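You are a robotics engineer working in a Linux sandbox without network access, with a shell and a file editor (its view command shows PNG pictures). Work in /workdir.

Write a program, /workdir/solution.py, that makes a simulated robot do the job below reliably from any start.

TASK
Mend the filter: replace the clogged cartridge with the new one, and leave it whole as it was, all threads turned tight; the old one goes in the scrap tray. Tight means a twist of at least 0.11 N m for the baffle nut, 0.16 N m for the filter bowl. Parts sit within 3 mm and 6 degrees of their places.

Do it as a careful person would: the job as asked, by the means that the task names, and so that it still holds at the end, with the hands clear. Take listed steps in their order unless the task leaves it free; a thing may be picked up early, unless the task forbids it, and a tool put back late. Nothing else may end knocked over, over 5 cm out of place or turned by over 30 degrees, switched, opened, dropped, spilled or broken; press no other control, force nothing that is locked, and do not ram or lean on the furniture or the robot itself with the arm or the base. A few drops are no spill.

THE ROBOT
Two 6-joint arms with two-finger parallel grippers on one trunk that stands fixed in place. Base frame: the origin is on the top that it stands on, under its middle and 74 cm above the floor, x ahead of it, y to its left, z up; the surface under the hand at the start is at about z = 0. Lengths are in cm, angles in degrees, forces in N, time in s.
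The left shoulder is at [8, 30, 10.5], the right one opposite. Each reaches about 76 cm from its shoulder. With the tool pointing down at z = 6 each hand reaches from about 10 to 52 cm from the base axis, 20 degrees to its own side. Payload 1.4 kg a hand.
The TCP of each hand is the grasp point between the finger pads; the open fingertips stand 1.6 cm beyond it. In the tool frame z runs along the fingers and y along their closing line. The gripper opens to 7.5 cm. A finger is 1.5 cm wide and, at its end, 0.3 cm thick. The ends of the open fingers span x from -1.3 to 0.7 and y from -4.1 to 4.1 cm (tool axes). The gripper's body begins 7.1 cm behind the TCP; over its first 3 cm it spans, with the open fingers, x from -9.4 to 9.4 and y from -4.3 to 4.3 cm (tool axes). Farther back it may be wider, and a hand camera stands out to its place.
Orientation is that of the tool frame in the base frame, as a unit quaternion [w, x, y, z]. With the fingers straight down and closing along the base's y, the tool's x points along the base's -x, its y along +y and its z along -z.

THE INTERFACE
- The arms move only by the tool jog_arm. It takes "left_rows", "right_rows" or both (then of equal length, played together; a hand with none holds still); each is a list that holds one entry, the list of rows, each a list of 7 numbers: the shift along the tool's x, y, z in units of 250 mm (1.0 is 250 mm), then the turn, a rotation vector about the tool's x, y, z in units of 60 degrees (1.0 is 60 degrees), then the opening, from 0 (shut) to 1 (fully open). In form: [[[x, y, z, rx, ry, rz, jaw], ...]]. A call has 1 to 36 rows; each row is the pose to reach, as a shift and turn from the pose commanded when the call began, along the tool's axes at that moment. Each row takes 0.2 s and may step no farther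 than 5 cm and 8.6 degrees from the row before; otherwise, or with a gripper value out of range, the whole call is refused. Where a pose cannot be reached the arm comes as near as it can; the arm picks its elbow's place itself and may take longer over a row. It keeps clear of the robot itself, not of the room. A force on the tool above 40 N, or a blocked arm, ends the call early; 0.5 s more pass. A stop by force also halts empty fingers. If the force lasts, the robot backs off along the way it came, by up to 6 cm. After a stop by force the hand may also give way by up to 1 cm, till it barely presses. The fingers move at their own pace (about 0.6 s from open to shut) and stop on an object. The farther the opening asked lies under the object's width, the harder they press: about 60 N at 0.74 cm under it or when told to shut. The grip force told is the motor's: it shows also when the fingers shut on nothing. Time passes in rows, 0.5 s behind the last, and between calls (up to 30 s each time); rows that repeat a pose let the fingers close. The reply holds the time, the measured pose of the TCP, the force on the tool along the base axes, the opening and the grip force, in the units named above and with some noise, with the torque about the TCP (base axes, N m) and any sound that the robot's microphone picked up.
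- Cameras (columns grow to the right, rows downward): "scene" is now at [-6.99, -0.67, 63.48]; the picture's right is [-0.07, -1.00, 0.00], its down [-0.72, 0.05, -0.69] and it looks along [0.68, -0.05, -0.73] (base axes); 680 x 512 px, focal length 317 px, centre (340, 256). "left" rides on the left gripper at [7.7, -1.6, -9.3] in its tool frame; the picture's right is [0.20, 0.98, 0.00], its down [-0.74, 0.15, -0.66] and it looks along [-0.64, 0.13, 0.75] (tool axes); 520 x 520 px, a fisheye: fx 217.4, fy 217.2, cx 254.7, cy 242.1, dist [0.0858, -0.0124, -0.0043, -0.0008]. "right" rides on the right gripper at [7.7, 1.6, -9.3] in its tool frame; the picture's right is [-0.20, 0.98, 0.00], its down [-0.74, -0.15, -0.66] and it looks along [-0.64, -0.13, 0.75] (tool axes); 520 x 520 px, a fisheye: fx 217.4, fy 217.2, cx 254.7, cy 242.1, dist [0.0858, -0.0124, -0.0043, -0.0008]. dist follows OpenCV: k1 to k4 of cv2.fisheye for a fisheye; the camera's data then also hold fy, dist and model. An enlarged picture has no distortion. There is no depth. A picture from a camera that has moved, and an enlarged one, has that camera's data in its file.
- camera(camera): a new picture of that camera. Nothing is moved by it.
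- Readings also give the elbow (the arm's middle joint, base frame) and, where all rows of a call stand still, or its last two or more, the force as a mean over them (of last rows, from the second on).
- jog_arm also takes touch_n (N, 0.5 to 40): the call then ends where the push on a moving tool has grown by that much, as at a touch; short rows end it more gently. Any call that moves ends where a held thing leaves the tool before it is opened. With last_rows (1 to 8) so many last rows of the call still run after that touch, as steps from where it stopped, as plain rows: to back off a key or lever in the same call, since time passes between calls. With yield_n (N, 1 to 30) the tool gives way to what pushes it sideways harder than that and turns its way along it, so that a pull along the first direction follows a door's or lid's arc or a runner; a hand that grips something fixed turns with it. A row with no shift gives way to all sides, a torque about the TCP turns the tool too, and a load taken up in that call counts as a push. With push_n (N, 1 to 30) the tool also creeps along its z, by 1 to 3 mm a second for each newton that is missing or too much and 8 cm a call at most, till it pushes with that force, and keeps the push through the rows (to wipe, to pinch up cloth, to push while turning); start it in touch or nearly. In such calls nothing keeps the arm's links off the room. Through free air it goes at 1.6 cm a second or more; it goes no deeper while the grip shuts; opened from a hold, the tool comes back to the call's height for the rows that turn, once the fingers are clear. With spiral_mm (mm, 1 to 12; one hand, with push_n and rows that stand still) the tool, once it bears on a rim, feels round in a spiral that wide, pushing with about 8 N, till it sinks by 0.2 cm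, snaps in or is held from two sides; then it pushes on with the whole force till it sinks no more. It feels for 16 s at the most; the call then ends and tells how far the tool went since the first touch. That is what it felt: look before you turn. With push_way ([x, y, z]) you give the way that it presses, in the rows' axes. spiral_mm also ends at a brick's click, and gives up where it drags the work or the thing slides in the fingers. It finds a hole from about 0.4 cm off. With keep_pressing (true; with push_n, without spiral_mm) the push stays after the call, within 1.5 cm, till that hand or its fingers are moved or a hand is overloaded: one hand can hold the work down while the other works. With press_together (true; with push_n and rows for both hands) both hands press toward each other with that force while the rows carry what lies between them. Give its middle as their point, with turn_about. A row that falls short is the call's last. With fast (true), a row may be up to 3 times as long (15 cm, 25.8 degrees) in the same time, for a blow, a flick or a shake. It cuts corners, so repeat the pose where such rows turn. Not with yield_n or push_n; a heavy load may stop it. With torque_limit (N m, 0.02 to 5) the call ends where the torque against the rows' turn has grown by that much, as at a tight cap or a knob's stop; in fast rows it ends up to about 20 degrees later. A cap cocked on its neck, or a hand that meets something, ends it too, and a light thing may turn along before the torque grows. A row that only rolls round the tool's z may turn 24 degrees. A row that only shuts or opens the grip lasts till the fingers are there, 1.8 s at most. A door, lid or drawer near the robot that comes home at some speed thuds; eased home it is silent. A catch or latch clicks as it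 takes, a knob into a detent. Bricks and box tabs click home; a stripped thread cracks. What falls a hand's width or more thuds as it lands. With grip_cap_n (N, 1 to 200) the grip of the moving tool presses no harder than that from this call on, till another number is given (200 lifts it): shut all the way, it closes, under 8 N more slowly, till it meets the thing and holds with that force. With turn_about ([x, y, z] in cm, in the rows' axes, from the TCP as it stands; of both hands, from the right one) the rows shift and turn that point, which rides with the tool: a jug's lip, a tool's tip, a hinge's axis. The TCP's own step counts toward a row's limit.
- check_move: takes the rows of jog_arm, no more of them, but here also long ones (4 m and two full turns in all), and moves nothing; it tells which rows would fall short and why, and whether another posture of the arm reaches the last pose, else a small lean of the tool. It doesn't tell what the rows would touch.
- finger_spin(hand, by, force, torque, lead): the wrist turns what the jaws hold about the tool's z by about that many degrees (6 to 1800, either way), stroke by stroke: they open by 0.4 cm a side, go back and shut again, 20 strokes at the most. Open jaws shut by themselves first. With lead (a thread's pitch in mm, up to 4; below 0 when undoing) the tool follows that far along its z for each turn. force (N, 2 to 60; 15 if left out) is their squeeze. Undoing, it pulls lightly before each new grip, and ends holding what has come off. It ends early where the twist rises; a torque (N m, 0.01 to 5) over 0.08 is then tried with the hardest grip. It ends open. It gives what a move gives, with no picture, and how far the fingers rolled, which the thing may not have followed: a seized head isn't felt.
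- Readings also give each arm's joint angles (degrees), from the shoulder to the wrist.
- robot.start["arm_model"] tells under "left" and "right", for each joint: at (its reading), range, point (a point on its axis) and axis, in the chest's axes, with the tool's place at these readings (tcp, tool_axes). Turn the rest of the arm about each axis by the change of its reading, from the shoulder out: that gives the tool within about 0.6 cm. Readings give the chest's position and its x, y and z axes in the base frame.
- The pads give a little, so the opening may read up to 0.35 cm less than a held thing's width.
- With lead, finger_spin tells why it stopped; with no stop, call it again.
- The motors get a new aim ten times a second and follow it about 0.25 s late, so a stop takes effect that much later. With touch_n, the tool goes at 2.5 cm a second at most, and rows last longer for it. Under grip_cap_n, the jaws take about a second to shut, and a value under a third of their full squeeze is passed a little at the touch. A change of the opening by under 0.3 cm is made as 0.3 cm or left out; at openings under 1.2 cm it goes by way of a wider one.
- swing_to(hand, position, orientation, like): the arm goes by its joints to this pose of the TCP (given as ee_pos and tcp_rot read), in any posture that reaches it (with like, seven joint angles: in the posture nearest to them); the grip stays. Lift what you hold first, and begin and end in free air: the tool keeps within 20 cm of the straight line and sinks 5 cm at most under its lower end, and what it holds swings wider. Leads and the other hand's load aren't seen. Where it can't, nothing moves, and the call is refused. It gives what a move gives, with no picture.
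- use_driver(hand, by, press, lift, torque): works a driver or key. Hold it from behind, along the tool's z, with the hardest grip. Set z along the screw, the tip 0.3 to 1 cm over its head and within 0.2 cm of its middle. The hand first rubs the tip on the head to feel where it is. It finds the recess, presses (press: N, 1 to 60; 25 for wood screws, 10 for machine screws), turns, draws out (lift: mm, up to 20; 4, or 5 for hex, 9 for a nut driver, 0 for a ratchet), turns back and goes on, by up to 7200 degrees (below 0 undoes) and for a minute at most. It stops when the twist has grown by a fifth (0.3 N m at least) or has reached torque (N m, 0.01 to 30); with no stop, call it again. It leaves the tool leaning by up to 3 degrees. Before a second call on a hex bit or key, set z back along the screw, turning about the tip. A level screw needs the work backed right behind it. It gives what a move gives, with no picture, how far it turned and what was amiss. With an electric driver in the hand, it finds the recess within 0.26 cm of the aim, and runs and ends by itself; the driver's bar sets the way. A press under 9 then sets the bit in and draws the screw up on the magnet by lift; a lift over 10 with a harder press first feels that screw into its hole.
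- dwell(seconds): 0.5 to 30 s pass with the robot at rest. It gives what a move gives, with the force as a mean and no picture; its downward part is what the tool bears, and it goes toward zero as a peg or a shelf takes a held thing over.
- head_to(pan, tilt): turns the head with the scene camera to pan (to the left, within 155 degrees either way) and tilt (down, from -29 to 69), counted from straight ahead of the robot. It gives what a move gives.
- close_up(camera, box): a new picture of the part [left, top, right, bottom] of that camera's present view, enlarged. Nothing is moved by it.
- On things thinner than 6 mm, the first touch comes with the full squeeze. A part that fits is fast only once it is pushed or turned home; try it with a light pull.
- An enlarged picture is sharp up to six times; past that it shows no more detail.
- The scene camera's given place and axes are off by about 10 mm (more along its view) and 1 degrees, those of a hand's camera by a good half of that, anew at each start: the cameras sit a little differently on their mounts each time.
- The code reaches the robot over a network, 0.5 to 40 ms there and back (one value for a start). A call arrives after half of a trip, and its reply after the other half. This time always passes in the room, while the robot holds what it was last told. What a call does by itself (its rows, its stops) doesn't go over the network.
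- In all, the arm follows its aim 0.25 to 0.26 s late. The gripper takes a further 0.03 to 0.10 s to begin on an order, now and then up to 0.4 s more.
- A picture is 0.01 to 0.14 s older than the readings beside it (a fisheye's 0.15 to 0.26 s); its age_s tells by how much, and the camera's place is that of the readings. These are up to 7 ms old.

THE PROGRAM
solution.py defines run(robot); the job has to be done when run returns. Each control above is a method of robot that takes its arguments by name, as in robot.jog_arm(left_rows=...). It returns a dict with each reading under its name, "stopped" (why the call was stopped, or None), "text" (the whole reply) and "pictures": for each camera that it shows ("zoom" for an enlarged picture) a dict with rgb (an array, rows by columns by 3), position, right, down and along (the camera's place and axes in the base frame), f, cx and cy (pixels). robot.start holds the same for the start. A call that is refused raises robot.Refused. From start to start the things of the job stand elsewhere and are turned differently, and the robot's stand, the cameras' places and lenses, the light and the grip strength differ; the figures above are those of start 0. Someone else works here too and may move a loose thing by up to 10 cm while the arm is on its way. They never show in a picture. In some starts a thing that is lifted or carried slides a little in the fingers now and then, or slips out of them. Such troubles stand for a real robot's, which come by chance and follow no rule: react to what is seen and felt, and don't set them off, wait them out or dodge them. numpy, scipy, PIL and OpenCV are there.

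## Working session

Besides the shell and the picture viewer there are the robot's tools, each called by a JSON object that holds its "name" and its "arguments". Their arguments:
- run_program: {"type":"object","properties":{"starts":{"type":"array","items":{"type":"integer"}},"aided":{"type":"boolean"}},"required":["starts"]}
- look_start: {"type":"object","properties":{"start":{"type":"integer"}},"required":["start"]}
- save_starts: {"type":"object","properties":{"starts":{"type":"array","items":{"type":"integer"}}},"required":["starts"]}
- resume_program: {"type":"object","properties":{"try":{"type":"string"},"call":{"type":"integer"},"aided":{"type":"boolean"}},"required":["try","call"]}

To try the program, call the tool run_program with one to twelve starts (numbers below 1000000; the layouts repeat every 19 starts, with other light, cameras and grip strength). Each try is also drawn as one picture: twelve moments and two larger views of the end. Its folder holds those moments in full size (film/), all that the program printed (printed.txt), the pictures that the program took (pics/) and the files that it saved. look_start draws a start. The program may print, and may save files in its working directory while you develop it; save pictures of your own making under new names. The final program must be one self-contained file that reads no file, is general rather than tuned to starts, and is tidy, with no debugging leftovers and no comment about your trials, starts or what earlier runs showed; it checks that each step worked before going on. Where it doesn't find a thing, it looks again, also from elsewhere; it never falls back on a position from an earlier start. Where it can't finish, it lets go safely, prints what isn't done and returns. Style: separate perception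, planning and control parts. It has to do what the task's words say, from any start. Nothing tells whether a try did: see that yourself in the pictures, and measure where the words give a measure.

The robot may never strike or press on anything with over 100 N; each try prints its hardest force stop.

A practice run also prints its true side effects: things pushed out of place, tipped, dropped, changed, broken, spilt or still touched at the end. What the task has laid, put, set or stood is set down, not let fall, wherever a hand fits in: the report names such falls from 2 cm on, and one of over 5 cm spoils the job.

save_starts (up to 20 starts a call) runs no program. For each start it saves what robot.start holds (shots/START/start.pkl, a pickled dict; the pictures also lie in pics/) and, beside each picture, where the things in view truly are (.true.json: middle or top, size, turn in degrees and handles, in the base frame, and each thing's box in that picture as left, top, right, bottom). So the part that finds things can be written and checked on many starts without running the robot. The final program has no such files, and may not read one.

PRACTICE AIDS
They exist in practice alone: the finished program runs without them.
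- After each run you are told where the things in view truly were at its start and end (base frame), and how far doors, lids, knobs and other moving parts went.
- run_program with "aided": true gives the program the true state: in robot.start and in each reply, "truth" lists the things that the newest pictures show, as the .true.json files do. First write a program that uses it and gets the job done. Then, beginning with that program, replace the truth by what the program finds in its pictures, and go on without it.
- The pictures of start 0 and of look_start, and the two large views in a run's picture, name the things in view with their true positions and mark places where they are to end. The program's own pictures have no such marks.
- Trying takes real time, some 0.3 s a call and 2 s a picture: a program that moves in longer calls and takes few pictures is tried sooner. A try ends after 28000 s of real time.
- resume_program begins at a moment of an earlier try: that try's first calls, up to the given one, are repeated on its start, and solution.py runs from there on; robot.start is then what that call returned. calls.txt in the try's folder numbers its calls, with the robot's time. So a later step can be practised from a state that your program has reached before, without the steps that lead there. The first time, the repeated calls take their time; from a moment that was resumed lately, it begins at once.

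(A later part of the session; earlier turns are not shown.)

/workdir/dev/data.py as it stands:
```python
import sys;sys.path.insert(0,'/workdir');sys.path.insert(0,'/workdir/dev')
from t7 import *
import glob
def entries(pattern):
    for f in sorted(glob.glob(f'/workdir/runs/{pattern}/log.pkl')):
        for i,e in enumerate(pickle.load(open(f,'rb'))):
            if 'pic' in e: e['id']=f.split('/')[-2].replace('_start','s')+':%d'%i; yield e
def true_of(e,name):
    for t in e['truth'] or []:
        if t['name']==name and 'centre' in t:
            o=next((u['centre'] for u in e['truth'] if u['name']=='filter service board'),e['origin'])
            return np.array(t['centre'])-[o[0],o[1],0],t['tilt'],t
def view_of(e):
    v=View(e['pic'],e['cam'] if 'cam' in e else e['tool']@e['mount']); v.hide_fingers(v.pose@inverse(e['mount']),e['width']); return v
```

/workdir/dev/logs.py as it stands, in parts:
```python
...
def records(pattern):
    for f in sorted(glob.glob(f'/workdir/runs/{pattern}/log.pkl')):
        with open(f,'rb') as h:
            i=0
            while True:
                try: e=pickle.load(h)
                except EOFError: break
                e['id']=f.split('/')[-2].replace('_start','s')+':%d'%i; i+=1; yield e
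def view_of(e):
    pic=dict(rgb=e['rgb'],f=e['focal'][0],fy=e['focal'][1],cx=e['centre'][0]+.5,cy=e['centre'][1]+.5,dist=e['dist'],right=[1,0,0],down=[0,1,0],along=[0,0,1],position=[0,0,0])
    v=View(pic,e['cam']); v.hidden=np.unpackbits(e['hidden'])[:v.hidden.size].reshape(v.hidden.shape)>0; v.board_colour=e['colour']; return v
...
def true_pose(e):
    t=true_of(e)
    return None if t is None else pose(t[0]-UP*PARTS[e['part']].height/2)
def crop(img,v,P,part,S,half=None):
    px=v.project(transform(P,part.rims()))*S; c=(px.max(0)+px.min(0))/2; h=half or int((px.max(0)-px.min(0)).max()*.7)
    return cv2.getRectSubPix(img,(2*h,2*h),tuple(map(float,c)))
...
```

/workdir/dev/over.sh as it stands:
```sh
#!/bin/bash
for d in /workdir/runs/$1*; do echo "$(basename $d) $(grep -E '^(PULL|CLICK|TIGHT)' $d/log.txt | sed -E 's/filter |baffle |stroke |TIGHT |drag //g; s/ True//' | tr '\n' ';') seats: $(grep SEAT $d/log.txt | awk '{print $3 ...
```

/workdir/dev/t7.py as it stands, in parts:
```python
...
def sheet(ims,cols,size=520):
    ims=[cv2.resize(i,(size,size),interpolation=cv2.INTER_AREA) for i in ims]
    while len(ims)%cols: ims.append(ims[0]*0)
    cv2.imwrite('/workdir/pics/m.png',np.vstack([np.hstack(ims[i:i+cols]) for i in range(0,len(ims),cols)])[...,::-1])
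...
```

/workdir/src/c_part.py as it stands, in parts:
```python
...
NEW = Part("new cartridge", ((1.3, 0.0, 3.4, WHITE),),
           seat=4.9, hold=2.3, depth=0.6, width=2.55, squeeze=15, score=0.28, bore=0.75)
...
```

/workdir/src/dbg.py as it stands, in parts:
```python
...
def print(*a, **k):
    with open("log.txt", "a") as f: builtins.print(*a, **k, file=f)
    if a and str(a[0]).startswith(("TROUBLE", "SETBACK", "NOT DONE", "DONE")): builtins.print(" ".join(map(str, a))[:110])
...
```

```bash
cd /workdir; grep -n "STEP" runs/034_start54/log.txt; awk '/STEP put_on baffle nut/{f=1} f' runs/034_start54/log.txt | sed -n '20,150p' | sed -E 's/lag \[[^]]*\]//' | cut -c1-190
```

```text
14:STEP take_off bowl guard t20 cpu 2 head (array([0. , 0. , 5.2]), -90.0, 0)
96:STEP take_off filter bowl t117 cpu 5 head (array([0. , 0. , 5.2]), -89.0, 0)
187:STEP take_off baffle nut t285 cpu 9 head (array([0. , 0. , 5.2]), -89.0, 0)
328:STEP take_off clogged cartridge t545 cpu 15 head (array([0. , 0. , 5.2]), -89.0, 0)
364:STEP put_on new cartridge t591 cpu 16 head (array([0. , 0. , 5.2]), -89.0, 0)
398:STEP put_on baffle nut t637 cpu 18 head (array([0. , 0. , 5.2]), -89.0, 0)
   l t658 1 [0.22 0.66 12.61 y-51 l21 s-0]  F 1 -2 0.8 Tz 0.0 w 2.37 27  IN ERR [0.07 0.05 0.05] y-12.0 t0
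   l t659 1 [0.27 0.59 12.80 y-51 l20 s-0]  F -2 1 -1.6 Tz 0.02 w 2.37 26  IN ERR [0.01 0.08 0.04] y-12.0 t0
   l t660 1 [0.18 0.57 12.64 y-51 l20 s-0]  F 2 -2 0.8 Tz 0.03 w 2.37 26  IN ERR [0.02 0.05 0.08] y-12.0 t0
   l t661 1 [0.00 0.62 12.30 y-51 l21 s-0]  F 0 0 -0.1 Tz 0.0 w 2.37 26  IN ERR [-0.05  0.01  0.04] y-12.0 t0
   l t662 3 [0.06 0.68 12.21 y-51 l20 s-0]  F 0 0 0.1 Tz -0.04 w 2.37 26  IN ERR [0.01 0.07 0.04] y-12.0 t0
   l t664 3 [0.14 0.69 12.10 y-51 l21 s-0]  F -0 0 0.8 Tz -0.01 w 2.37 26  IN ERR [0.09 0.08 0.03] y-12.0 t0
   l t666 3 [0.18 0.64 11.92 y-51 l20 s-0]  F -0 -0 0.6 Tz -0.01 w 2.37 26  IN ERR [0.03 0.13 0.06] y-12.0 t0
   l t667 3 [0.16 0.66 11.77 y-51 l20 s-0]  F -0 0 0.2 Tz 0.04 w 2.37 26  IN ERR [0.01 0.05 0.01] y-12.0 t0
   l t669 3 [0.17 0.64 11.73 y-51 l20 s-0]  F 1 -0 3.9 Tz -0.01 w 2.37 27  IN ERR [ 0.02  0.13 -0.03] y-12.0 t0
   l t670 3 [0.15 0.63 11.70 y-51 l21 s-0]  F -1 0 6.5 Tz -0.02 w 2.37 26  IN ERR [-0.    0.12 -0.06] y-12.0 t0
  SEAT baffle nut [0.  0.5] at [0.01 0.51] above rest 0.59 ERR [-0.    0.12 -0.06] y-12.0 t0
   l t671 2 [0.26 0.57 11.90 y-51 l21 s-0]  F -2 2 -1.6 Tz 0.01 w 2.37 26  IN ERR [0.01 0.06 0.04] y-12.0 t0
   l t673 1 [-0.25 0.35 11.85 y-51 l21 s-0]  F 2 -1 0.8 Tz -0.01 w 2.37 26  IN ERR [-0.    0.03  0.09] y-12.0 t0
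   l t674 1 [-0.24 0.31 11.99 y-51 l20 s-0]  F -1 1 -0.5 Tz -0.02 w 2.37 26  IN ERR [0.   0.   0.02] y-12.0 t0
   l t675 1 [-0.24 0.31 11.98 y-51 l20 s-0]  F -0 1 -0.4 Tz -0.04 w 2.37 26  IN ERR [0.   0.   0.01] y-12.0 t0
   l t676 1 [-0.32 0.39 11.80 y-51 l21 s-0]  F -0 1 -0.3 Tz 0.03 w 2.37 26  IN ERR [-0.07 -0.02  0.04] y-12.0 t0
   l t678 3 [-0.28 0.34 11.74 y-51 l21 s-0]  F 1 -1 1.0 Tz -0.02 w 2.37 26  IN ERR [-0.03  0.02  0.08] y-12.0 t0
   l t679 3 [-0.26 0.33 11.62 y-51 l21 s-0]  F 1 -0 0.6 Tz -0.01 w 2.37 26  IN ERR [-0.01  0.01  0.06] y-12.0 t0
   l t681 3 [-0.27 0.32 11.44 y-51 l21 s-0]  F 0 -0 1.5 Tz 0.01 w 2.37 26  IN ERR [-0.02  0.01  0.07] y-12.0 t0
   l t682 3 [-0.27 0.33 11.43 y-51 l21 s-0]  F -0 0 0.5 Tz -0.01 w 2.37 27  IN ERR [-0.02  0.02  0.06] y-12.0 t0
   l t684 3 [-0.30 0.35 11.15 y-51 l21 s-0]  F 1 -1 -0.3 Tz -0.05 w 2.37 26  IN ERR [-0.05  0.04 -0.02] y-12.0 t0
   l t685 3 [-0.28 0.34 11.10 y-51 l21 s-0]  F 2 -2 5.1 Tz 0.01 w 2.37 27  IN ERR [-0.03  0.03  0.04] y-12.0 t0
  SEAT baffle nut [0. 0.] at [-0.04 -0.  ] above rest -0.01 ERR [-0.03  0.03  0.04] y-12.0 t0
   l t689 9 [0.04 0.37 11.13 y-111 l20 s-0]  F -3 3 3.1 Tz 0.04 w 2.37 26  IN ERR [-0.1   0.01  0.06] y-71.0 t0
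  fix l [0.17 -0.04 0.01|-0.0 0.4 0.1] sd 0.15
   l t690 1 [0.12 0.30 10.98 y-111 l21 s-1]  F -1 1 1.6 Tz 0.02 w 3.57 0  
   l t694 18 [-0.15 -0.09 11.03 y9 l20 s-0]  F -1 3 -1.8 Tz 0.02 w 3.57 0  
  fix l [-0.18 -0.01 -0.05|0.1 -0.2 -0.1] sd 0.14
  CONFIRM baffle nut [0.02 0.02 8.88] score 0.55 ERR [0.02 0.02 0.03] y-73.0 t0
   l t696 1 [-0.44 -0.09 11.10 y9 l20 s-0]  F 1 -2 0.2 Tz 0.0 w 3.57 0  
   l t697 1 [-0.34 -0.06 11.25 y9 l20 s-0]  F -2 2 -1.4 Tz 0.0 w 3.57 0  
   l t698 1 [-0.37 -0.05 11.18 y9 l20 s0]  F 1 -1 1.2 Tz 0.02 w 3.57 0  
   l t699 1 [-0.42 -0.04 11.15 y9 l20 s0]  F -0 -0 0.8 Tz 0.02 w 2.37 28  
   l t706 18 [0.15 0.46 11.18 y-110 l20 s0]  F -2 1 3.0 Tz 0.03 w 2.37 27  IN ERR [0.01 0.06 0.06] y168.0 t0
   l t707 1 [0.24 0.43 10.99 y-111 l20 s-0]  F -1 0 0.8 Tz -0.01 w 3.57 0  
   l t712 18 [-0.39 -0.15 11.19 y9 l20 s-0]  F -2 3 -1.3 Tz 0.0 w 3.57 0  
   l t713 1 [-0.42 -0.10 11.12 y9 l20 s-0]  F -0 0 -0.0 Tz 0.01 w 2.37 28  
   l t719 18 [0.13 0.40 11.17 y-110 l20 s0]  F -3 2 0.5 Tz 0.05 w 2.37 27  IN ERR [-0.02 -0.    0.05] y49.0 t0
   l t720 1 [0.08 0.38 11.13 y-111 l20 s-0]  F -1 0 0.8 Tz 0.03 w 3.57 0  
   l t725 18 [-0.39 -0.15 11.01 y9 l20 s-0]  F -2 3 -1.1 Tz 0.02 w 3.57 0  
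   l t726 1 [-0.38 -0.13 11.01 y9 l20 s0]  F -0 1 0.1 Tz 0.02 w 2.37 27  
   l t731 18 [0.14 0.42 11.03 y-110 l20 s0]  F -3 2 1.4 Tz 0.01 w 2.37 28  IN ERR [0.   0.04 0.1 ] y-70.0 t0
   l t732 1 [0.17 0.36 11.04 y-111 l20 s0]  F -2 2 0.0 Tz 0.04 w 3.57 0  
   l t737 18 [-0.38 -0.15 11.02 y9 l20 s0]  F -2 3 -1.0 Tz 0.0 w 3.57 0  
   l t738 1 [-0.37 -0.10 10.99 y9 l20 s-0]  F 0 -0 0.1 Tz -0.03 w 2.37 26  
   l t744 18 [0.08 0.40 11.04 y-110 l20 s0]  F -1 0 1.5 Tz 0.06 w 2.37 26  IN ERR [-0.05  0.04  0.09] y171.0 t0
   l t745 1 [0.21 0.31 10.97 y-110 l20 s0]  F -1 1 0.2 Tz -0.01 w 3.57 0  
   l t749 18 [-0.47 -0.03 10.99 y9 l20 s0]  F -2 3 -1.7 Tz -0.02 w 3.57 0  
   l t751 1 [-0.45 -0.03 11.02 y9 l20 s-0]  F 0 0 -0.0 Tz 0.02 w 2.37 26  
   l t756 18 [0.21 0.45 11.06 y-111 l20 s0]  F -3 2 1.3 Tz 0.0 w 2.37 28  IN ERR [-0.04  0.04  0.04] y51.0 t1
   l t757 1 [0.16 0.48 10.96 y-111 l20 s-0]  F -1 1 1.1 Tz 0.02 w 3.57 0  
   l t762 18 [-0.39 -0.15 10.94 y9 l20 s-0]  F -2 3 -1.3 Tz -0.01 w 3.57 0  
   l t763 1 [-0.38 -0.10 10.95 y9 l20 s-0]  F 0 0 0.9 Tz 0.04 w 2.34 27  
   l t769 18 [0.09 0.40 10.99 y-110 l20 s0]  F -2 1 3.5 Tz 0.04 w 2.34 27  IN ERR [-0.04  0.02  0.11] y-67.0 t0
   l t770 1 [0.09 0.35 10.84 y-111 l20 s-0]  F -1 1 0.6 Tz -0.01 w 3.66 0  
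   l t774 18 [-0.42 -0.09 11.00 y9 l20 s-0]  F -1 2 -1.4 Tz 0.01 w 3.66 0  
  fix l [0.01 0.05 0.01|0.0 -0.0 0.2] sd 0.13
  CONFIRM baffle nut [0.06 0.02 8.69] score 0.58 ERR [0.06 0.02 0.04] y-67.0 t0
   l t776 1 [-0.31 -0.02 10.88 y9 l20 s0]  F -1 2 -0.5 Tz -0.01 w 3.66 0  
   l t777 1 [-0.41 -0.06 10.93 y9 l20 s0]  F 1 -1 -0.1 Tz 0.04 w 3.66 0  
   l t778 1 [-0.38 -0.03 10.92 y9 l20 s0]  F -0 0 -0.1 Tz 0.01 w 2.34 26  
   l t784 18 [0.10 0.36 10.95 y-111 l20 s0]  F -3 2 0.4 Tz 0.05 w 2.34 26  IN ERR [-0.03  0.    0.07] y172.0 t0
   l t785 1 [0.08 0.33 10.90 y-111 l20 s0]  F 0 -1 1.0 Tz -0.02 w 3.54 0  
   l t789 18 [-0.29 -0.15 10.89 y9 l20 s-0]  F -1 3 -1.5 Tz 0.02 w 3.54 0  
   l t790 1 [-0.33 -0.05 10.90 y9 l20 s0]  F 1 -1 1.0 Tz -0.02 w 2.34 26  
   l t796 18 [0.08 0.38 10.90 y-110 l20 s0]  F -1 0 1.9 Tz 0.04 w 2.34 26  IN ERR [-0.04  0.07  0.01] y53.0 t0
   l t797 1 [0.10 0.32 10.83 y-110 l20 s0]  F -1 -0 0.5 Tz 0.05 w 3.54 0  
   l t802 18 [-0.40 -0.06 10.89 y8 l20 s-1]  F -1 1 -0.9 Tz -0.03 w 3.54 0  
   l t803 1 [-0.38 -0.01 10.90 y8 l20 s-0]  F -0 1 -0.2 Tz -0.02 w 2.34 27  
   l t809 18 [0.14 0.36 10.90 y-111 l20 s-0]  F -3 1 3.5 Tz 0.04 w 2.34 27  IN ERR [-0.1   0.01  0.07] y-66.0 t0
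   l t810 1 [0.15 0.27 10.79 y-111 l20 s-0]  F -1 0 1.4 Tz -0.03 w 3.66 0  
   l t815 18 [-0.36 -0.06 10.80 y9 l20 s0]  F -2 3 -1.8 Tz -0.06 w 3.66 0  
   l t816 1 [-0.33 -0.06 10.80 y9 l20 s-0]  F 1 -1 2.0 Tz -0.01 w 2.34 26  
   l t822 18 [0.08 0.35 10.85 y-111 l20 s-0]  F -2 1 0.9 Tz 0.03 w 2.34 26  IN ERR [-0.04  0.04  0.09] y174.0 t0
   l t822 1 [-0.13 0.41 10.85 y-111 l20 s-1]  F -3 1 1.4 Tz 0.02 w 3.63 0  
   l t827 18 [-0.14 -0.12 10.67 y9 l21 s0]  F -1 3 -1.6 Tz -0.01 w 3.63 0  
   l t828 1 [-0.19 -0.07 10.63 y9 l21 s0]  F 0 -0 0.5 Tz 0.01 w 2.97 28  
   l t834 18 [0.10 0.25 10.71 y-111 l20 s-0]  F -3 2 -0.0 Tz 0.04 w 2.97 28  IN ERR [-0.07  0.08  0.08] y54.0 t1
   l t834 1 [0.19 0.27 10.70 y-111 l20 s-0]  F -2 1 -1.3 Tz 0.02 w 3.57 0  
   l t839 18 [-0.49 -0.09 10.83 y9 l20 s0]  F -2 3 -1.5 Tz 0.0 w 3.57 0  
   l t840 1 [-0.50 -0.02 10.85 y9 l20 s0]  F 0 -0 0.4 Tz -0.01 w 2.37 28  
   l t846 18 [0.16 0.39 10.90 y-110 l20 s-0]  F -1 1 2.7 Tz 0.06 w 2.37 27  IN ERR [-0.11  0.05  0.01] y-65.0 t1
   l t847 1 [0.16 0.38 10.73 y-111 l20 s-0]  F -1 1 0.8 Tz 0.05 w 3.57 0  
   l t851 18 [-0.35 -0.05 10.64 y8 l20 s-0]  F -1 2 -0.9 Tz -0.01 w 3.57 0  
  fix l [-0.01 -0.02 0.02|-0.0 -0.1 -0.0] sd 0.14
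  CONFIRM baffle nut [0.17 0.02 8.49] score 0.57 ERR [0.17 0.02 0.04] y-65.0 t0
   l t853 1 [-0.24 -0.06 10.81 y9 l20 s-0]  F -1 2 -1.2 Tz -0.03 w 3.57 0  
   l t854 1 [-0.42 -0.10 10.74 y9 l20 s-0]  F 1 -1 0.8 Tz 0.0 w 3.57 0  
   l t855 1 [-0.42 -0.09 10.75 y9 l20 s0]  F -0 0 0.0 Tz -0.06 w 2.37 27  
   l t860 18 [0.10 0.46 10.74 y-111 l20 s0]  F -1 -1 5.1 Tz 0.03 w 2.37 27  IN ERR [-0.04  0.06  0.03] y175.0 t0
   l t861 1 [0.35 0.27 10.76 y-111 l20 s1]  F 1 -1 4.1 Tz 0.02 w 3.54 0  
   l t866 19 [-0.69 0.06 10.63 y9 l19 s1]  F -0 1 0.6 Tz -0.05 w 3.57 0  
   l t867 1 [-0.60 -0.14 10.70 y9 l19 s0]  F -0 0 1.7 Tz -0.03 w 2.4 26  
   l t874 19 [0.07 0.56 10.69 y-110 l19 s0]  F -1 1 4.6 Tz 0.01 w 2.4 26  IN ERR [-0.14 -0.03 -0.  ] y156.0 t0
   l t875 1 [0.04 0.56 10.56 y-111 l20 s0]  F -0 0 2.2 Tz -0.01 w 3.6 0  
   l t880 18 [-0.31 -0.10 10.62 y9 l20 s0]  F 1 -0 0.0 Tz -0.03 w 3.6 0  
   l t881 1 [-0.37 -0.08 10.68 y9 l20 s0]  F -0 1 0.8 Tz 0.02 w 2.4 26  
   l t887 18 [0.07 0.41 10.68 y-110 l20 s0]  F -2 2 3.9 Tz 0.04 w 2.4 26  IN ERR [-0.06  0.05 -0.03] y35.0 t0
   l t888 1 [0.34 0.24 10.67 y-111 l20 s1]  F -1 1 2.8 Tz 0.01 w 3.57 0  
   l t892 18 [-0.78 0.28 10.63 y8 l19 s1]  F -2 4 2.0 Tz 0.0 w 3.57 0  
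   l t894 1 [-0.55 -0.02 10.66 y9 l19 s0]  F -1 2 1.6 Tz 0.06 w 2.37 27  
   l t902 19 [0.11 0.53 10.66 y-111 l20 s0]  F -2 2 4.1 Tz 0.03 w 2.37 27  IN ERR [-0.08  0.01 -0.06] y19.0 t0
   l t903 1 [0.52 0.29 10.67 y-111 l20 s1]  F -1 1 5.2 Tz 0.04 w 3.57 0  
   l t908 19 [-0.72 0.35 10.61 y9 l19 s1]  F -1 3 5.0 Tz -0.01 w 3.57 0  
   l t909 1 [-0.58 -0.09 10.61 y9 l19 s0]  F 0 -0 5.9 Tz -0.04 w 2.37 27  
   l t916 18 [0.10 0.52 10.61 y-111 l20 s0]  F -0 -1 9.8 Tz 0.02 w 2.37 27  IN ERR [-0.1  -0.04 -0.09] y21.0 t0
   l t917 1 [0.36 0.35 10.60 y-111 l20 s0]  F -1 1 7.5 Tz 0.0 w 3.57 0  
   l t922 18 [-0.70 0.18 10.57 y9 l19 s0]  F -1 3 5.3 Tz -0.04 w 3.57 0  
   l t923 1 [-0.59 -0.03 10.59 y9 l20 s-0]  F -0 0 6.4 Tz 0.05 w 2.37 27  
   l t929 18 [0.13 0.54 10.59 y-111 l19 s-0]  F -2 1 11.2 Tz 0.04 w 2.4 28  IN ERR [-0.17  0.1  -0.13] y18.0 t0
   l t930 1 [-0.23 0.66 10.58 y-111 l20 s-1]  F -2 1 11.5 Tz 0.0 w 3.57 0  
   l t934 19 [-0.19 -0.24 10.13 y9 l20 s0]  F -2 2 -1.3 Tz -0.01 w 3.6 0  
  fix l [0.01 0.01 -0.00|0.1 -0.0 -0.0] sd 0.14
  CONFIRM baffle nut [0.26 0.03 8.3 ] score 0.57 ERR [ 0.16  0.13 -0.15] y15.0 t0
   l t936 1 [-0.26 -0.09 10.49 y9 l20 s-0]  F 2 -2 0.5 Tz 0.02 w 3.6 0  
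   l t937 1 [-0.38 0.03 10.56 y9 l20 s-0]  F 1 -2 0.5 Tz 0.02 w 3.6 0  
   l t938 1 [-0.47 -0.12 10.57 y9 l20 s0]  F -1 3 -0.9 Tz -0.01 w 3.6 0  
   l t939 1 [-0.29 -0.07 10.59 y9 l20 s0]  F -2 2 -1.1 Tz -0.01 w 3.6 0  
   l t940 1 [-0.34 -0.12 10.63 y9 l20 s0]  F -1 1 0.9 Tz -0.01 w 2.4 27  
   l t947 18 [0.14 0.42 10.61 y-110 l20 s0]  F 1 -2 6.0 Tz 0.01 w 2.4 27  IN ERR [-0.08  0.18 -0.07] y-104.0 t0
   l t948 1 [0.28 0.30 10.66 y-111 l21 s1]  F -0 -0 3.6 Tz 0.0 w 3.57 0  
   l t953 19 [-0.65 0.24 10.56 y8 l19 s1]  F -1 2 4.8 Tz -0.01 w 3.57 0  
   l t954 1 [-0.45 -0.01 10.54 y9 l20 s0]  F -0 1 4.8 Tz 0.11 w 2.4 27  
   l t960 18 [0.05 0.46 10.60 y-110 l19 s0]  F -2 2 6.3 Tz 0.01 w 2.4 27  IN ERR [-0.2   0.14 -0.  ] y-112.0 t0
   l t961 1 [0.40 0.21 10.58 y-111 l19 s1]  F -1 1 6.5 Tz 0.01 w 3.6 0  
   l t965 19 [-0.73 0.34 10.54 y8 l19 s1]  F -1 3 6.4 Tz -0.01 w 3.6 0  
   l t966 1 [-0.55 -0.05 10.53 y8 l19 s-0]  F -0 1 6.1 Tz -0.08 w 2.4 27  
   l t974 19 [0.11 0.54 10.58 y-110 l20 s0]  F -0 1 8.1 Tz 0.03 w 2.4 26  IN ERR [-0.08  0.1   0.01] y-117.0 t0
   l t975 1 [0.02 0.55 10.21 y-111 l19 s-0]  F -0 0 2.2 Tz -0.02 w 3.6 0  
   l t980 18 [-0.39 -0.01 10.63 y9 l20 s-0]  F -1 2 -1.0 Tz 0.02 w 3.6 0  
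   l t981 1 [-0.34 -0.00 10.62 y9 l20 s-0]  F -0 0 -0.0 Tz 0.02 w 2.37 27  
```

```bash
cd /workdir; grep -E "STEP|PLAN|CONFIRM|SEARCH|SETBACK|TROUBLE|TRUE|set down" runs/034_start59/log.txt | cut -c1-170 | tail -40; echo; awk '/STEP put_on bowl guard/{f=1} f' runs/034_start23/log.txt | sed -E 's/lag \[[^]]*\]//' | cut -c1-190 | sed -n '1,75p'
```

```text
  CONFIRM filter bowl [-0.04  0.36  4.77] score 0.45 ERR [-0.04  0.36 -0.03] y28.0 t0
set down at -0.11
  CONFIRM filter bowl [ 6.48 21.02  0.8 ] score 0.56 ERR [0.08 0.02 0.  ] y126.0 t0
STEP take_off baffle nut t275 cpu 9 head (array([0. , 0. , 5.2]), -89.0, 0)
PLAN baffle nut left lean 20 yaw -30 merit 1.00
  CONFIRM baffle nut [ 0.01 -0.07  8.3 ] score 0.55 ERR [ 0.01 -0.07  0.05] y-89.0 t0
  CONFIRM baffle nut [ 0.04 -0.05  8.3 ] score 0.55 ERR [ 0.04 -0.05  0.05] y-89.0 t0
  CONFIRM baffle nut [-0.05 -0.03  8.3 ] score 0.55 ERR [-0.05 -0.03  0.05] y-89.0 t0
  CONFIRM baffle nut [-0.04 -0.05  8.33] score 0.55 ERR [-0.04 -0.05 -0.02] y17.0 t0
  CONFIRM baffle nut [-0.   -0.02  8.5 ] score 0.55 ERR [-0.   -0.02  0.05] y-104.0 t0
  CONFIRM baffle nut [-0.01 -0.02  8.53] score 0.57 ERR [-0.01 -0.02 -0.02] y15.0 t0
  CONFIRM baffle nut [-0.05  0.09  8.7 ] score 0.54 ERR [0.05 0.09 0.05] y-107.0 t0
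  CONFIRM baffle nut [-0.03 -0.    8.73] score 0.54 ERR [-0.03 -0.   -0.02] y13.0 t0
  CONFIRM baffle nut [-0.04  0.07  8.9 ] score 0.47 ERR [-0.04  0.07  0.05] y-107.0 t0
  CONFIRM baffle nut [-0.02  0.04  8.9 ] score 0.48 ERR [-0.02  0.04  0.05] y13.0 t0
set down at -0.14
  CONFIRM baffle nut [-7.56 -7.    0.8 ] score 0.57 ERR [ 0.24 -0.1  -0.05] y55.0 t0
STEP take_off clogged cartridge t546 cpu 15 head (array([0. , 0. , 5.2]), -89.0, 0)
PLAN clogged cartridge left lean 20 yaw -30 merit 0.78
  CONFIRM clogged cartridge [0.16 0.   4.9 ] score 0.62 ERR [0.16 0.   0.  ] y-89.0 t0
  CONFIRM clogged cartridge [0.2  0.02 4.9 ] score 0.41 ERR [0.2  0.02 0.  ] y-89.0 t0
  CONFIRM scrap tray [  4.41 -17.55   0.8 ] score 0.74 ERR [-0.09 -0.05  0.  ] y-90.0 t0
set down at 0.05
  CONFIRM clogged cartridge [  3.75 -17.74   1.2 ] score 0.24 ERR [-0.65 -0.14  0.  ] y-61.0 t0
STEP put_on new cartridge t583 cpu 16 head (array([0. , 0. , 5.2]), -89.0, 0)
PLAN new cartridge left lean 20 yaw 18 merit 0.97
  CONFIRM new cartridge [5.91 7.89 0.8 ] score 0.07 ERR [ 0.01 -8.31  0.  ] y-58.0 t0
  SEARCH new cartridge [ 6.01 16.41  0.8 ] score 0.36 ERR [0.11 0.21 0.  ] y-58.0 t0
PLAN new cartridge left lean 36 yaw 91 merit -0.19
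  CONFIRM new cartridge [ 5.87 16.3   0.8 ] score 0.27 ERR [-0.03  0.1   0.  ] y-58.0 t0
  SEARCH new cartridge [-5.02  8.99  0.8 ] score 0.25 ERR [-10.92  -7.21   0.  ] y-58.0 t0
  SEARCH new cartridge [ 6.2  16.38  0.8 ] score 0.29 ERR [0.3  0.18 0.  ] y-58.0 t0
TROUBLE no hand can get at the new cartridge t599
  TRUE bowl guard [-2.3 12.1  3.7] -68.0 0
  TRUE filter bowl [ 6.4 21.   5.5] 126.0 0
  TRUE baffle nut [-7.8 -6.9  1.6] 55.0 0
  TRUE cartridge [ 5.9 16.2  2.5] -58.0 0
  TRUE clogged cartridge [  4.4 -17.6   2.9] -61.0 0
  TRUE filter head [0.  0.  5.2] -89.0 0
  TRUE scrap tray [  4.5 -17.5   2.2] -90.0 0

STEP put_on bowl guard t1184 cpu 30 head (array([0. , 0. , 5.2]), -91.0, 0)
PLAN bowl guard left lean 28 yaw -27 merit 0.92
   l t1188 13 [6.33 12.29 9.31 y-28 l28 s-0]  F 0 -0 1.4 Tz -0.01 w 7.34 0  
  fix l [0.11 0.02 0.00|0.1 0.3 0.1] sd 0.46
  CONFIRM bowl guard [ 6.7  12.12  0.8 ] score 0.63 ERR [0.1  0.02 0.  ] y-72.0 t0
   l t1190 8 [6.52 12.31 5.55 y-27 l28 s0]  F 0 0 1.2 Tz 0.0 w 7.34 0  
   l t1192 1 [6.46 12.27 5.26 y-27 l28 s-0]  F 1 -1 0.4 Tz 0.02 w 7.34 0  
   l t1193 1 [6.52 12.24 5.48 y-27 l28 s-0]  F -0 1 -1.5 Tz 0.03 w 7.34 0  
   l t1194 1 [6.41 12.17 5.44 y-27 l28 s-0]  F 2 -1 0.2 Tz 0.02 w 7.34 0  
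   l t1195 1 [6.38 12.28 5.35 y-27 l28 s-0]  F 0 -0 -0.4 Tz -0.02 w 7.34 0  
   l t1197 1 [6.42 12.29 5.45 y-27 l28 s0]  F -0 0 0.1 Tz 0.04 w 4.99 26  
   l t1198 2 [6.38 12.33 6.33 y-27 l28 s-0]  F 0 -0 -2.0 Tz 0.0 w 4.99 26  IN ERR [ 0.08 -0.02  0.08] y-72.0 t0
   l t1202 17 [-0.36 0.18 22.38 y-46 l28 s0]  F -1 2 -1.2 Tz 0.0 w 4.99 25  IN ERR [-0.02 -0.05  0.03] y-91.0 t0
  fix l [0.01 0.21 0.05|0.0 0.2 0.1] sd 0.26
  HOLD bowl guard 0.11 score 0.59 expected ERR [-0.08  0.07  0.05] y-91.0 t0
   l t1204 4 [-0.24 0.31 19.20 y-46 l28 s0]  F 2 -2 0.8 Tz -0.03 w 4.99 26  IN ERR [-0.01  0.08  0.04] y-91.0 t1
  fix l [0.06 0.05 -0.01|0.1 0.1 -0.1] sd 0.25
  HOLD bowl guard 0.12 score 0.61 expected ERR [0.   0.09 0.01] y-91.0 t1
   l t1206 1 [-0.18 0.25 19.26 y-45 l28 s0]  F 2 -2 1.6 Tz 0.01 w 4.99 26  IN ERR [-0.04  0.11  0.  ] y-90.0 t0
   l t1207 1 [-0.32 0.25 19.11 y-45 l28 s-0]  F 2 -2 1.6 Tz 0.0 w 4.99 26  IN ERR [-0.09  0.11  0.06] y-90.0 t0
   l t1208 1 [-0.19 0.23 19.26 y-45 l28 s-0]  F -2 2 -1.7 Tz -0.03 w 4.99 25  IN ERR [-0.05  0.09  0.  ] y-90.0 t0
   l t1209 1 [-0.19 0.18 19.26 y-45 l28 s-0]  F -2 2 -2.2 Tz 0.02 w 4.99 26  IN ERR [-0.05  0.13  0.01] y-90.0 t0
   l t1211 18 [-0.29 0.33 16.55 y-46 l28 s0]  F -1 1 1.0 Tz 0.01 w 4.97 31 stopped in row 8 (left hand): TOUCH IN ERR [-0.05  0.1   0.7 ] y-90.0 t3
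   l t1213 3 [-0.32 0.25 16.51 y-46 l28 s0]  F 1 -0 4.8 Tz -0.05 w 4.97 32  IN ERR [-0.09  0.02  0.66] y-90.0 t3
  SEAT bowl guard [0. 0.] at [-0.09 -0.04] above rest 6.86 ERR [-0.09  0.02  0.66] y-90.0 t3
   l t1214 2 [-0.30 0.26 16.88 y-46 l28 s0]  F -1 0 -1.9 Tz -0.01 w 4.97 32  IN ERR [-0.17  0.03  0.73] y-90.0 t3
   l t1215 1 [-0.31 0.32 16.85 y-45 l28 s0]  F 2 -2 0.7 Tz 0.0 w 4.97 31  IN ERR [-0.07  0.08  0.7 ] y-90.0 t3
   l t1216 13 [-0.29 0.33 16.58 y-45 l28 s0]  F -2 2 -2.0 Tz -0.02 w 4.97 31 stopped in row 3 (left hand): TOUCH IN ERR [-0.05  0.09  0.62] y-90.0 t3
   l t1218 3 [-0.25 0.31 16.48 y-45 l28 s0]  F -1 1 -0.8 Tz 0.02 w 4.97 31  IN ERR [-0.01  0.06  0.73] y-90.0 t3
   l t1219 3 [-0.34 0.33 16.27 y-46 l28 s-0]  F 1 -2 0.8 Tz -0.03 w 4.97 31  IN ERR [-0.1   0.09  0.71] y-90.0 t3
   l t1221 3 [-0.34 0.36 16.02 y-46 l28 s-0]  F 2 -2 1.0 Tz 0.0 w 4.97 31  IN ERR [-0.1   0.02  0.67] y-90.0 t3
   l t1224 11 [-0.31 0.25 10.89 y-45 l28 s0]  F 1 -1 0.8 Tz -0.01 w 4.97 32  IN ERR [-0.08  0.02  0.64] y-90.0 t3
   l t1226 3 [-0.28 0.26 10.82 y-45 l28 s0]  F 0 -0 0.2 Tz -0.02 w 4.97 31  IN ERR [-0.04  0.13  0.67] y-90.0 t3
   l t1227 3 [-0.34 0.28 10.65 y-45 l28 s0]  F 0 -0 0.7 Tz -0.01 w 4.97 31  IN ERR [-0.1   0.04  0.7 ] y-90.0 t2
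   l t1229 3 [-0.37 0.28 10.54 y-45 l28 s0]  F 1 -2 2.1 Tz -0.01 w 4.97 31  IN ERR [-0.04  0.05  0.69] y-90.0 t3
   l t1230 3 [-0.35 0.28 10.44 y-45 l28 s0]  F 1 -1 5.5 Tz -0.01 w 4.97 32  IN ERR [-0.12  0.04  0.59] y-90.0 t2
  SEAT bowl guard [-0.15  0.  ] at [-0.11 -0.05] above rest 0.79 ERR [-0.12  0.04  0.59] y-90.0 t2
   l t1232 2 [-0.35 0.23 10.75 y-45 l28 s0]  F -0 1 -1.8 Tz -0.05 w 4.97 32  IN ERR [-0.11 -0.    0.7 ] y-90.0 t3
   l t1233 1 [-0.20 0.27 10.73 y-45 l28 s0]  F -2 2 -1.1 Tz -0.01 w 4.97 31  IN ERR [0.03 0.14 0.67] y-90.0 t2
   l t1234 1 [-0.14 0.27 10.78 y-46 l28 s-0]  F -3 3 -2.0 Tz -0.02 w 4.97 31  IN ERR [0.08 0.14 0.63] y-90.0 t2
   l t1235 1 [-0.22 0.21 10.57 y-46 l28 s-0]  F 1 -2 0.8 Tz 0.01 w 4.97 31  IN ERR [0.01 0.08 0.72] y-90.0 t1
   l t1236 1 [-0.18 0.12 10.82 y-46 l28 s-0]  F -2 3 -2.3 Tz 0.01 w 4.97 31  IN ERR [-0.05  0.08  0.67] y-90.0 t2
   l t1238 3 [-0.19 0.14 10.72 y-45 l28 s-0]  F -1 2 -0.1 Tz 0.01 w 4.97 31  IN ERR [-0.06  0.1   0.66] y-90.0 t2
   l t1239 3 [-0.19 0.17 10.53 y-45 l28 s-0]  F 1 -1 0.9 Tz -0.01 w 4.97 32  IN ERR [0.04 0.03 0.68] y-90.0 t1
   l t1241 3 [-0.15 0.19 10.43 y-45 l28 s-0]  F -1 1 1.9 Tz 0.02 w 4.97 31  IN ERR [0.08 0.05 0.67] y-90.0 t1
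   l t1242 3 [-0.14 0.22 10.37 y-45 l28 s-0]  F 0 -0 6.7 Tz 0.01 w 4.97 31  IN ERR [0.09 0.08 0.62] y-90.0 t1
  SEAT bowl guard [ 0.15 -0.  ] at [0.07 0.05] above rest 0.72 ERR [0.09 0.08 0.62] y-90.0 t1
   l t1244 2 [-0.12 0.10 10.70 y-45 l28 s-0]  F -2 3 -1.9 Tz 0.01 w 4.97 31  IN ERR [0.01 0.06 0.65] y-90.0 t1
   l t1245 1 [-0.32 0.06 10.69 y-45 l28 s0]  F 1 -1 0.9 Tz -0.07 w 4.97 32  IN ERR [-0.07  0.02  0.64] y-90.0 t1
   l t1246 1 [-0.24 0.09 10.73 y-45 l28 s0]  F -1 2 -3.0 Tz 0.02 w 4.97 31  IN ERR [-0.01  0.05  0.68] y-90.0 t1
   l t1247 1 [-0.29 0.10 10.73 y-45 l28 s-0]  F 2 -2 -0.4 Tz -0.03 w 4.97 32  IN ERR [0.05 0.06 0.68] y-90.0 t1
   l t1248 1 [-0.22 0.18 10.75 y-45 l29 s-0]  F 3 -3 -0.7 Tz 0.02 w 4.97 31  IN ERR [0.12 0.12 0.7 ] y-90.0 t1
   l t1250 3 [-0.39 0.15 10.72 y-45 l28 s0]  F 0 1 -1.5 Tz 0.01 w 4.97 31  IN ERR [-0.05  0.01  0.67] y-90.0 t1
   l t1251 3 [-0.44 0.15 10.65 y-45 l28 s0]  F 1 -0 0.8 Tz -0.02 w 4.97 31  IN ERR [-0.1   0.01  0.59] y-90.0 t1
   l t1253 3 [-0.42 0.21 10.49 y-46 l28 s0]  F 1 -1 2.4 Tz -0.02 w 4.97 31  IN ERR [-0.08 -0.02  0.54] y-90.0 t1
   l t1254 3 [-0.40 0.18 10.44 y-46 l28 s0]  F -1 1 1.8 Tz 0.01 w 4.97 31  IN ERR [-0.05 -0.06  0.58] y-90.0 t1
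   l t1256 3 [-0.39 0.18 10.35 y-45 l28 s0]  F 0 1 6.1 Tz 0.0 w 4.97 31  IN ERR [-0.04  0.04  0.59] y-90.0 t2
  SEAT bowl guard [-0.08 -0.13] at [-0.04 -0.13] above rest 0.70 ERR [-0.04  0.04  0.59] y-90.0 t2
   l t1257 2 [-0.38 0.14 10.57 y-46 l28 s0]  F -1 2 -1.7 Tz -0.05 w 4.97 31  IN ERR [-0.04  0.01  0.61] y-90.0 t1
   l t1258 1 [-0.22 0.40 10.64 y-45 l28 s-0]  F -2 2 -1.4 Tz 0.05 w 4.97 31  IN ERR [0.12 0.16 0.69] y-90.0 t1
   l t1259 1 [-0.20 0.42 10.63 y-45 l28 s-0]  F -1 1 -0.2 Tz 0.02 w 4.97 31  IN ERR [0.13 0.18 0.68] y-90.0 t1
   l t1260 1 [-0.21 0.34 10.47 y-45 l28 s-0]  F -1 1 -0.6 Tz -0.01 w 4.97 31  IN ERR [0.02 0.1  0.61] y-90.0 t1
   l t1262 1 [-0.23 0.33 10.54 y-45 l28 s0]  F 2 -2 0.4 Tz -0.01 w 4.97 31  IN ERR [0.1  0.1  0.68] y-90.0 t1
   l t1263 3 [-0.27 0.34 10.50 y-45 l28 s0]  F 1 -1 0.5 Tz 0.02 w 4.97 31  IN ERR [0.06 0.11 0.64] y-90.0 t1
   l t1265 3 [-0.19 0.34 10.41 y-45 l28 s-0]  F 1 -2 3.1 Tz -0.04 w 4.97 31  IN ERR [0.05 0.1  0.66] y-90.0 t1
   l t1266 3 [-0.18 0.33 10.36 y-45 l28 s-0]  F 0 -1 5.9 Tz 0.01 w 4.97 31  IN ERR [0.05 0.09 0.61] y-90.0 t1
  SEAT bowl guard [-0.07  0.13] at [-0.02  0.1 ] above rest 0.71 ERR [0.05 0.09 0.61] y-90.0 t1
   l t1268 2 [-0.18 0.40 10.61 y-45 l28 s-0]  F -1 1 -1.2 Tz -0.01 w 4.97 31  IN ERR [0.05 0.16 0.66] y-90.0 t1
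   l t1269 1 [-0.25 0.19 10.64 y-46 l28 s0]  F -2 2 -1.7 Tz -0.02 w 4.97 31  IN ERR [-0.01  0.06  0.69] y-90.0 t1
   l t1270 1 [-0.32 0.14 10.57 y-46 l28 s0]  F 1 -0 0.6 Tz 0.0 w 4.97 31  IN ERR [-0.09  0.01  0.62] y-90.0 t1
   l t1271 1 [-0.34 0.14 10.48 y-45 l28 s0]  F 2 -2 0.6 Tz -0.06 w 4.97 31  IN ERR [-0.01  0.01  0.63] y-90.0 t1
   l t1272 1 [-0.34 0.04 10.70 y-45 l28 s0]  F -1 1 -1.6 Tz -0.02 w 4.97 32  IN ERR [-0.1   0.01  0.64] y-90.0 t1
   l t1274 3 [-0.30 0.08 10.67 y-45 l28 s0]  F -1 1 -0.2 Tz 0.0 w 4.97 31  IN ERR [-0.07  0.05  0.62] y-90.0 t1
   l t1275 3 [-0.22 0.16 10.44 y-45 l28 s0]  F 1 -1 2.7 Tz -0.03 w 4.97 31  IN ERR [0.01 0.04 0.69] y-90.0 t1
   l t1277 3 [-0.21 0.18 10.40 y-45 l28 s0]  F 1 -1 6.6 Tz -0.04 w 4.97 32  IN ERR [0.03 0.05 0.64] y-90.0 t1
```

```bash
cd /workdir; cat dev/logs.py dev/t7.py dev/t17.py dev/ed.py; ls dev; df -h /workdir | tail -1; du -sh runs
```

```text
import sys;sys.path.insert(0,'/workdir');sys.path.insert(0,'/workdir/dev')
from t7 import *
import glob
np.set_printoptions(precision=2,suppress=True,linewidth=200)
PARTS={p.name:p for p in(GUARD,BOWL,NUT,OLD,NEW,TRAY)}
def records(pattern):
    for f in sorted(glob.glob(f'/workdir/runs/{pattern}/log.pkl')):
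        with open(f,'rb') as h:
            i=0
            while True:
                try: e=pickle.load(h)
                except EOFError: break
                e['id']=f.split('/')[-2].replace('_start','s')+':%d'%i; i+=1; yield e
def view_of(e):
    pic=dict(rgb=e['rgb'],f=e['focal'][0],fy=e['focal'][1],cx=e['centre'][0]+.5,cy=e['centre'][1]+.5,dist=e['dist'],right=[1,0,0],down=[0,1,0],along=[0,0,1],position=[0,0,0])
    v=View(pic,e['cam']); v.hidden=np.unpackbits(e['hidden'])[:v.hidden.size].reshape(v.hidden.shape)>0; v.board_colour=e['colour']; return v
def true_of(e,name=None):
    name=name or e['part']; name=NAMES.get(name,name)
    for t in e['truth'] or []:
        if t['name']==name and 'centre' in t:
            o=next((u['centre'] for u in e['truth'] if u['name']=='filter service board'),e['origin'])
            return np.array(t['centre'])-[o[0],o[1],0],t['tilt'],t
def true_pose(e):
    t=true_of(e)
    return None if t is None else pose(t[0]-UP*PARTS[e['part']].height/2)
def crop(img,v,P,part,S,half=None):
    px=v.project(transform(P,part.rims()))*S; c=(px.max(0)+px.min(0))/2; h=half or int((px.max(0)-px.min(0)).max()*.7)
    return cv2.getRectSubPix(img,(2*h,2*h),tuple(map(float,c)))
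from builtins import print
import sys;sys.path.insert(0,'/workdir')
from solution import *
import json,time
def load(path):
    d=json.load(open(path+'.json')); d['rgb']=cv2.imread(path+'.png')[...,::-1]; return d
def draw(view,part,P,col,img=None,S=2):
    if img is None:
        img=cv2.resize(np.clip(view.rgb*1.3,0,255).astype(np.uint8),None,fx=S,fy=S,interpolation=cv2.INTER_CUBIC)
        m=cv2.resize(np.uint8(view.hidden),None,fx=S,fy=S,interpolation=0)>0; img[m,0]=np.minimum(img[m,0].astype(int)+40,255)
    pts,_,_=part.outline(transform(inverse(P),view.pose[:3,3])[None])
    for p in view.project(transform(P,pts[0])):
        cv2.circle(img,tuple(np.int32(np.round(((p+.5)*S-.5)*16)).tolist()),20,col,-1,cv2.LINE_AA,4)
    return img
def sheet(ims,cols,size=520):
    ims=[cv2.resize(i,(size,size),interpolation=cv2.INTER_AREA) for i in ims]
    while len(ims)%cols: ims.append(ims[0]*0)
    cv2.imwrite('/workdir/pics/m.png',np.vstack([np.hstack(ims[i:i+cols]) for i in range(0,len(ims),cols)])[...,::-1])
if __name__=='__main__':
    L=pickle.load(open('/workdir/runs/008_start5/log.pkl','rb'))
    ims=[]
    fm={s:load(f'/workdir/runs/008_start5/pics/000_{s}') for s in('left','right')}
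    for e in L:
        if e['name'] not in('nipple pre','guard pre','above'): continue
        for pic in (dict(fm[e['side']],rgb=e['view']),e['zoom']):
            v=View(pic,e['tool']@e['mount']); v.hide_fingers(e['tool'],e['width'])
            t=time.time();P,s=fit_part(v,GUARD,pose([0,0,5]),[2.5,2.5,1.5,0,0])
            print(e['name'],P[:3,3].round(2),round(s,2),round(time.time()-t,2))
            ims.append(draw(v,GUARD,P,(0,255,0),draw(v,GUARD,pose([0,0,5]),(255,0,0))))
    sheet(ims,3)
from data import *
from builtins import print
np.set_printoptions(precision=1,suppress=True,linewidth=200)
for n in range(19):
    s=pickle.load(open(f'/workdir/shots/{n}/start.pkl','rb'))
    v=View(s['pictures']['scene']); B=find_board(v); v.board_colour=v.measure_board_colour()
    sc=Scene()
    sc.places[NEW]=search_part(v,NEW,[np.eye(4)],plane_grid((0,0),11,25,.8,.5).reshape(-1,3))[0]
    sc.places[TRAY]=search_part(v,TRAY,[pose(axes=rotation(UP*np.radians(y))) for y in range(0,180,15)],plane_grid((0,0),9,23,.8,1).reshape(-1,3))[0]
    arms={side:Kinematics(s['arm_model'][side],inverse(B)@pose(s['chest position'])) for side in('left','right')}
    pl=Planner(sc,arms); t=time.time(); out=[n,B[:2,3].round(),'new',sc.foot(NEW)[:2]]
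    for part in(GUARD,BOWL,NUT):
        m,side,lean=pl.choose(part,[sc.foot(part)]); del sc.places[part]
        p=pl.parking_spot(side,part,nominal_hold(part,lean)); sc.places[part]=pose(p)
        out+=[part.name.split()[1],side[0],lean,p[:2],'%.1f'%pl.best_yaw(side,part,nominal_hold(part,lean),p)[0]]
    m,side,lean=pl.choose(OLD,[sc.foot(OLD),pl.tray_spot()]);out+=['old',side[0],lean,'%.2f'%m]; sc.places[OLD]=pose(pl.tray_spot())
    for part in(NEW,NUT,BOWL,GUARD):
        m,side,lean=pl.choose(part,[sc.foot(part),UP*part.seat]);out+=['|',side[0],lean,'%.2f'%m]; sc.places[part]=pose(UP*part.seat)
    print(*out,'%.1fs'%(time.time()-t))
def sub(path, old, new, count=1):
    path='/workdir/src/'+path
    s=open(path).read(); assert s.count(old)>=1,(path,old); open(path,'w').write(s.replace(old,new) if count==0 else s.replace(old,new,count))
Z5.pkl
board.py
build.sh
data.py
ed.py
exp1.py
exp2.py
exp3.py
exp4.py
exp5.py
exp6.py
exp7.py
exp8.py
exp_base.py
exp_drop.py
kin.py
logs.py
mont.py
over.sh
p1.py
pick.py
showlog.py
sum.sh
t1.py
t10.py
t11.py
t12.py
t13.py
t14.py
t15.py
t16.py
t17.py
t18.py
t19.py
t2.py
t20.py
t3.py
t30.py
t31.py
t4.py
t5.py
t6.py
t7.py
t8.py
t9.py
tips.py
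vis.py
/dev/vda        252G  5.5G   76G   7% /
3.8G	runs
```

```bash
cd /workdir; dev/over.sh 034 | cut -c1-260; cat > dev/t40.py <<'E'
from logs import *
import itertools
rows=[]
for e in records('03[1-4]*'):
    if e.get('part')=='new cartridge' and e['name'] in('confirm','search'):
        t=true_pose(e)
        if t is None: continue
        rows.append((e['score'],e['name'],e['id'],'fish' if e['dist'] is not None else 'scene',np.linalg.norm((t-e['place'])[:3,3]),t[:3,3],e))
pickle.dump([r[-1] for r in rows],open('/tmp/new.pkl','wb'))
rows.sort(key=lambda r:r[0])
print(len(rows))
for r in rows[:30]: print('%.2f'%r[0],*r[1:4],'%.2f'%r[4],r[5])
ims=[]
for r in rows[:20]:
    e=r[-1]; v=view_of(e); img=cv2.resize(v.rgb,None,fx=4,fy=4,interpolation=cv2.INTER_CUBIC)
    ims.append(crop(img,v,true_pose(e),NEW,4))
sheet(ims,5,260)
E
cd dev; python3 t40.py
```

```text
034_start23 PULL 12;nut 19 +48 Tz 0.24 0.03;bowl 9 +64 Tz 0.36 0.06;CLICK 9; seats: 1 2 1 22  slides: guard-0.46 bowl-0.68  low:  search: 2 setb: 0 t1466
034_start39 PULL 20;nut 18 +126 Tz 0.24 0.03;bowl 9 +73 Tz 0.43 0.06;CLICK 11; seats: 1 4 1 1  slides: guard-1.97  low: cartridge0.28  search: 3 setb: 0 t1202
034_start50 PULL 14;nut 18 +70 Tz 0.25 0.03;bowl 9 +71 Tz 0.41 0.04;CLICK 11; seats: 1 2 1 2  slides: guard-1.13  low: cartridge0.26 cartridge0.28  search: 2 setb: 0 t1203
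034_start51 PULL 12;nut 18 +115 Tz 0.23 0.02;bowl 9 +68 Tz 0.5 0.06;CLICK 11; seats: 2 4 3 1  slides:  low: cartridge0.29  search: 2 setb: 0 t1229
034_start52 PULL 10;nut 18 +72 Tz 0.25 0.02;bowl 9 +70 Tz 0.33 0.04;CLICK 7; seats: 1 2 1 1  slides:  low: cartridge0.29  search: 2 setb: 0 t1165
034_start53 PULL 14;nut 18 +68 Tz 0.23 0.02;bowl 9 +66 Tz 0.34 0.05;CLICK 7; seats: 1 2 1 1  slides:  low: cartridge0.28 cartridge0.29  search: 2 setb: 0 t1149
034_start54 PULL 18; seats: 1 2  slides:  low:  search: 2 setb: 0 
034_start55 PULL 14;nut 18 +81 Tz 0.27 0.02;bowl 9 +57 Tz 0.33 0.04;CLICK 11; seats: 1 4 1 1  slides: cartridge-0.53  low: cartridge0.19 cartridge0.28  search: 3 setb: 0 t1189
034_start56 PULL 16;nut 18 +65 Tz 0.23 0.02;bowl 9 +62 Tz 0.35 0.05;CLICK 11; seats: 2 2 1 1  slides:  low:  search: 2 setb: 0 t1234
034_start57 PULL 14;nut 18 +75 Tz 0.23 0.02;bowl 9 +69 Tz 0.36 0.02;CLICK 13; seats: 1 2 1 1  slides:  low: cartridge0.29 cartridge0.28  search: 2 setb: 0 t1192
034_start58 PULL 20;nut 18 +81 Tz 0.23 0.03;bowl 9 +70 Tz 0.47 0.04;CLICK 19; seats: 1 2 1 1  slides:  low:  search: 2 setb: 0 t1172
034_start59 PULL 16; seats:  slides:  low:  search: 6 setb: 0 
125
0.02 confirm 032s32:41 fish 6.51 [ 4.8 10.9  0.8]
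0.02 confirm 034s39:37 fish 9.09 [-4.4 15.9  0.8]
0.06 confirm 034s55:37 fish 8.76 [-2.5 15.   0.8]
0.07 confirm 034s59:38 fish 8.31 [ 5.9 16.2  0.8]
0.23 confirm 031s2:42 fish 0.15 [6.6 8.6 0.8]
0.24 search 034s59:1 scene 11.01 [6.6 8.6 0.8]
0.25 search 034s59:41 fish 13.08 [ 5.9 16.2  0.8]
0.27 confirm 034s59:40 fish 0.10 [ 5.9 16.2  0.8]
0.28 confirm 032s33:41 fish 0.15 [ 9.5 -1.6  0.8]
0.29 confirm 034s53:37 fish 0.18 [ 2.1 11.   0.8]
0.29 search 034s59:42 scene 0.35 [ 5.9 16.2  0.8]
0.31 confirm 033s46:2 fish 0.10 [-0.1 13.4  0.8]
0.32 confirm 032s22:41 fish 0.09 [2.1 8.8 0.8]
0.33 confirm 034s52:37 fish 0.17 [ 9.5 -1.6  0.8]
0.33 confirm 032s32:43 fish 0.08 [ 4.8 10.9  0.8]
0.34 search 033s43:1 scene 0.13 [-3.7 12.2  0.8]
0.35 confirm 033s47:2 fish 0.95 [ 6.8 -6.8  0.8]
0.36 search 034s59:2 scene 0.11 [6.6 8.6 0.8]
0.36 confirm 031s12:42 fish 0.13 [-5.  -7.3  0.8]
0.36 search 032s21:1 scene 0.14 [6.6 8.6 0.8]
0.36 search 034s59:39 fish 0.23 [ 5.9 16.2  0.8]
0.36 confirm 032s21:41 fish 0.04 [6.6 8.6 0.8]
0.37 search 034s51:1 scene 0.13 [-0.7  7.4  0.8]
0.37 confirm 034s55:39 fish 0.07 [-2.5 15.   0.8]
0.38 search 032s32:42 fish 0.14 [ 4.8 10.9  0.8]
0.39 search 031s14:1 scene 0.18 [ 9.5 -1.6  0.8]
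0.39 search 032s32:1 scene 0.29 [-0.7  7.4  0.8]
0.40 confirm 034s50:37 fish 0.11 [-5.  -7.3  0.8]
0.40 confirm 033s38:2 fish 0.35 [-2.3 -7.8  0.8]
0.40 search 032s24:1 scene 0.20 [-3.7 12.2  0.8]
```

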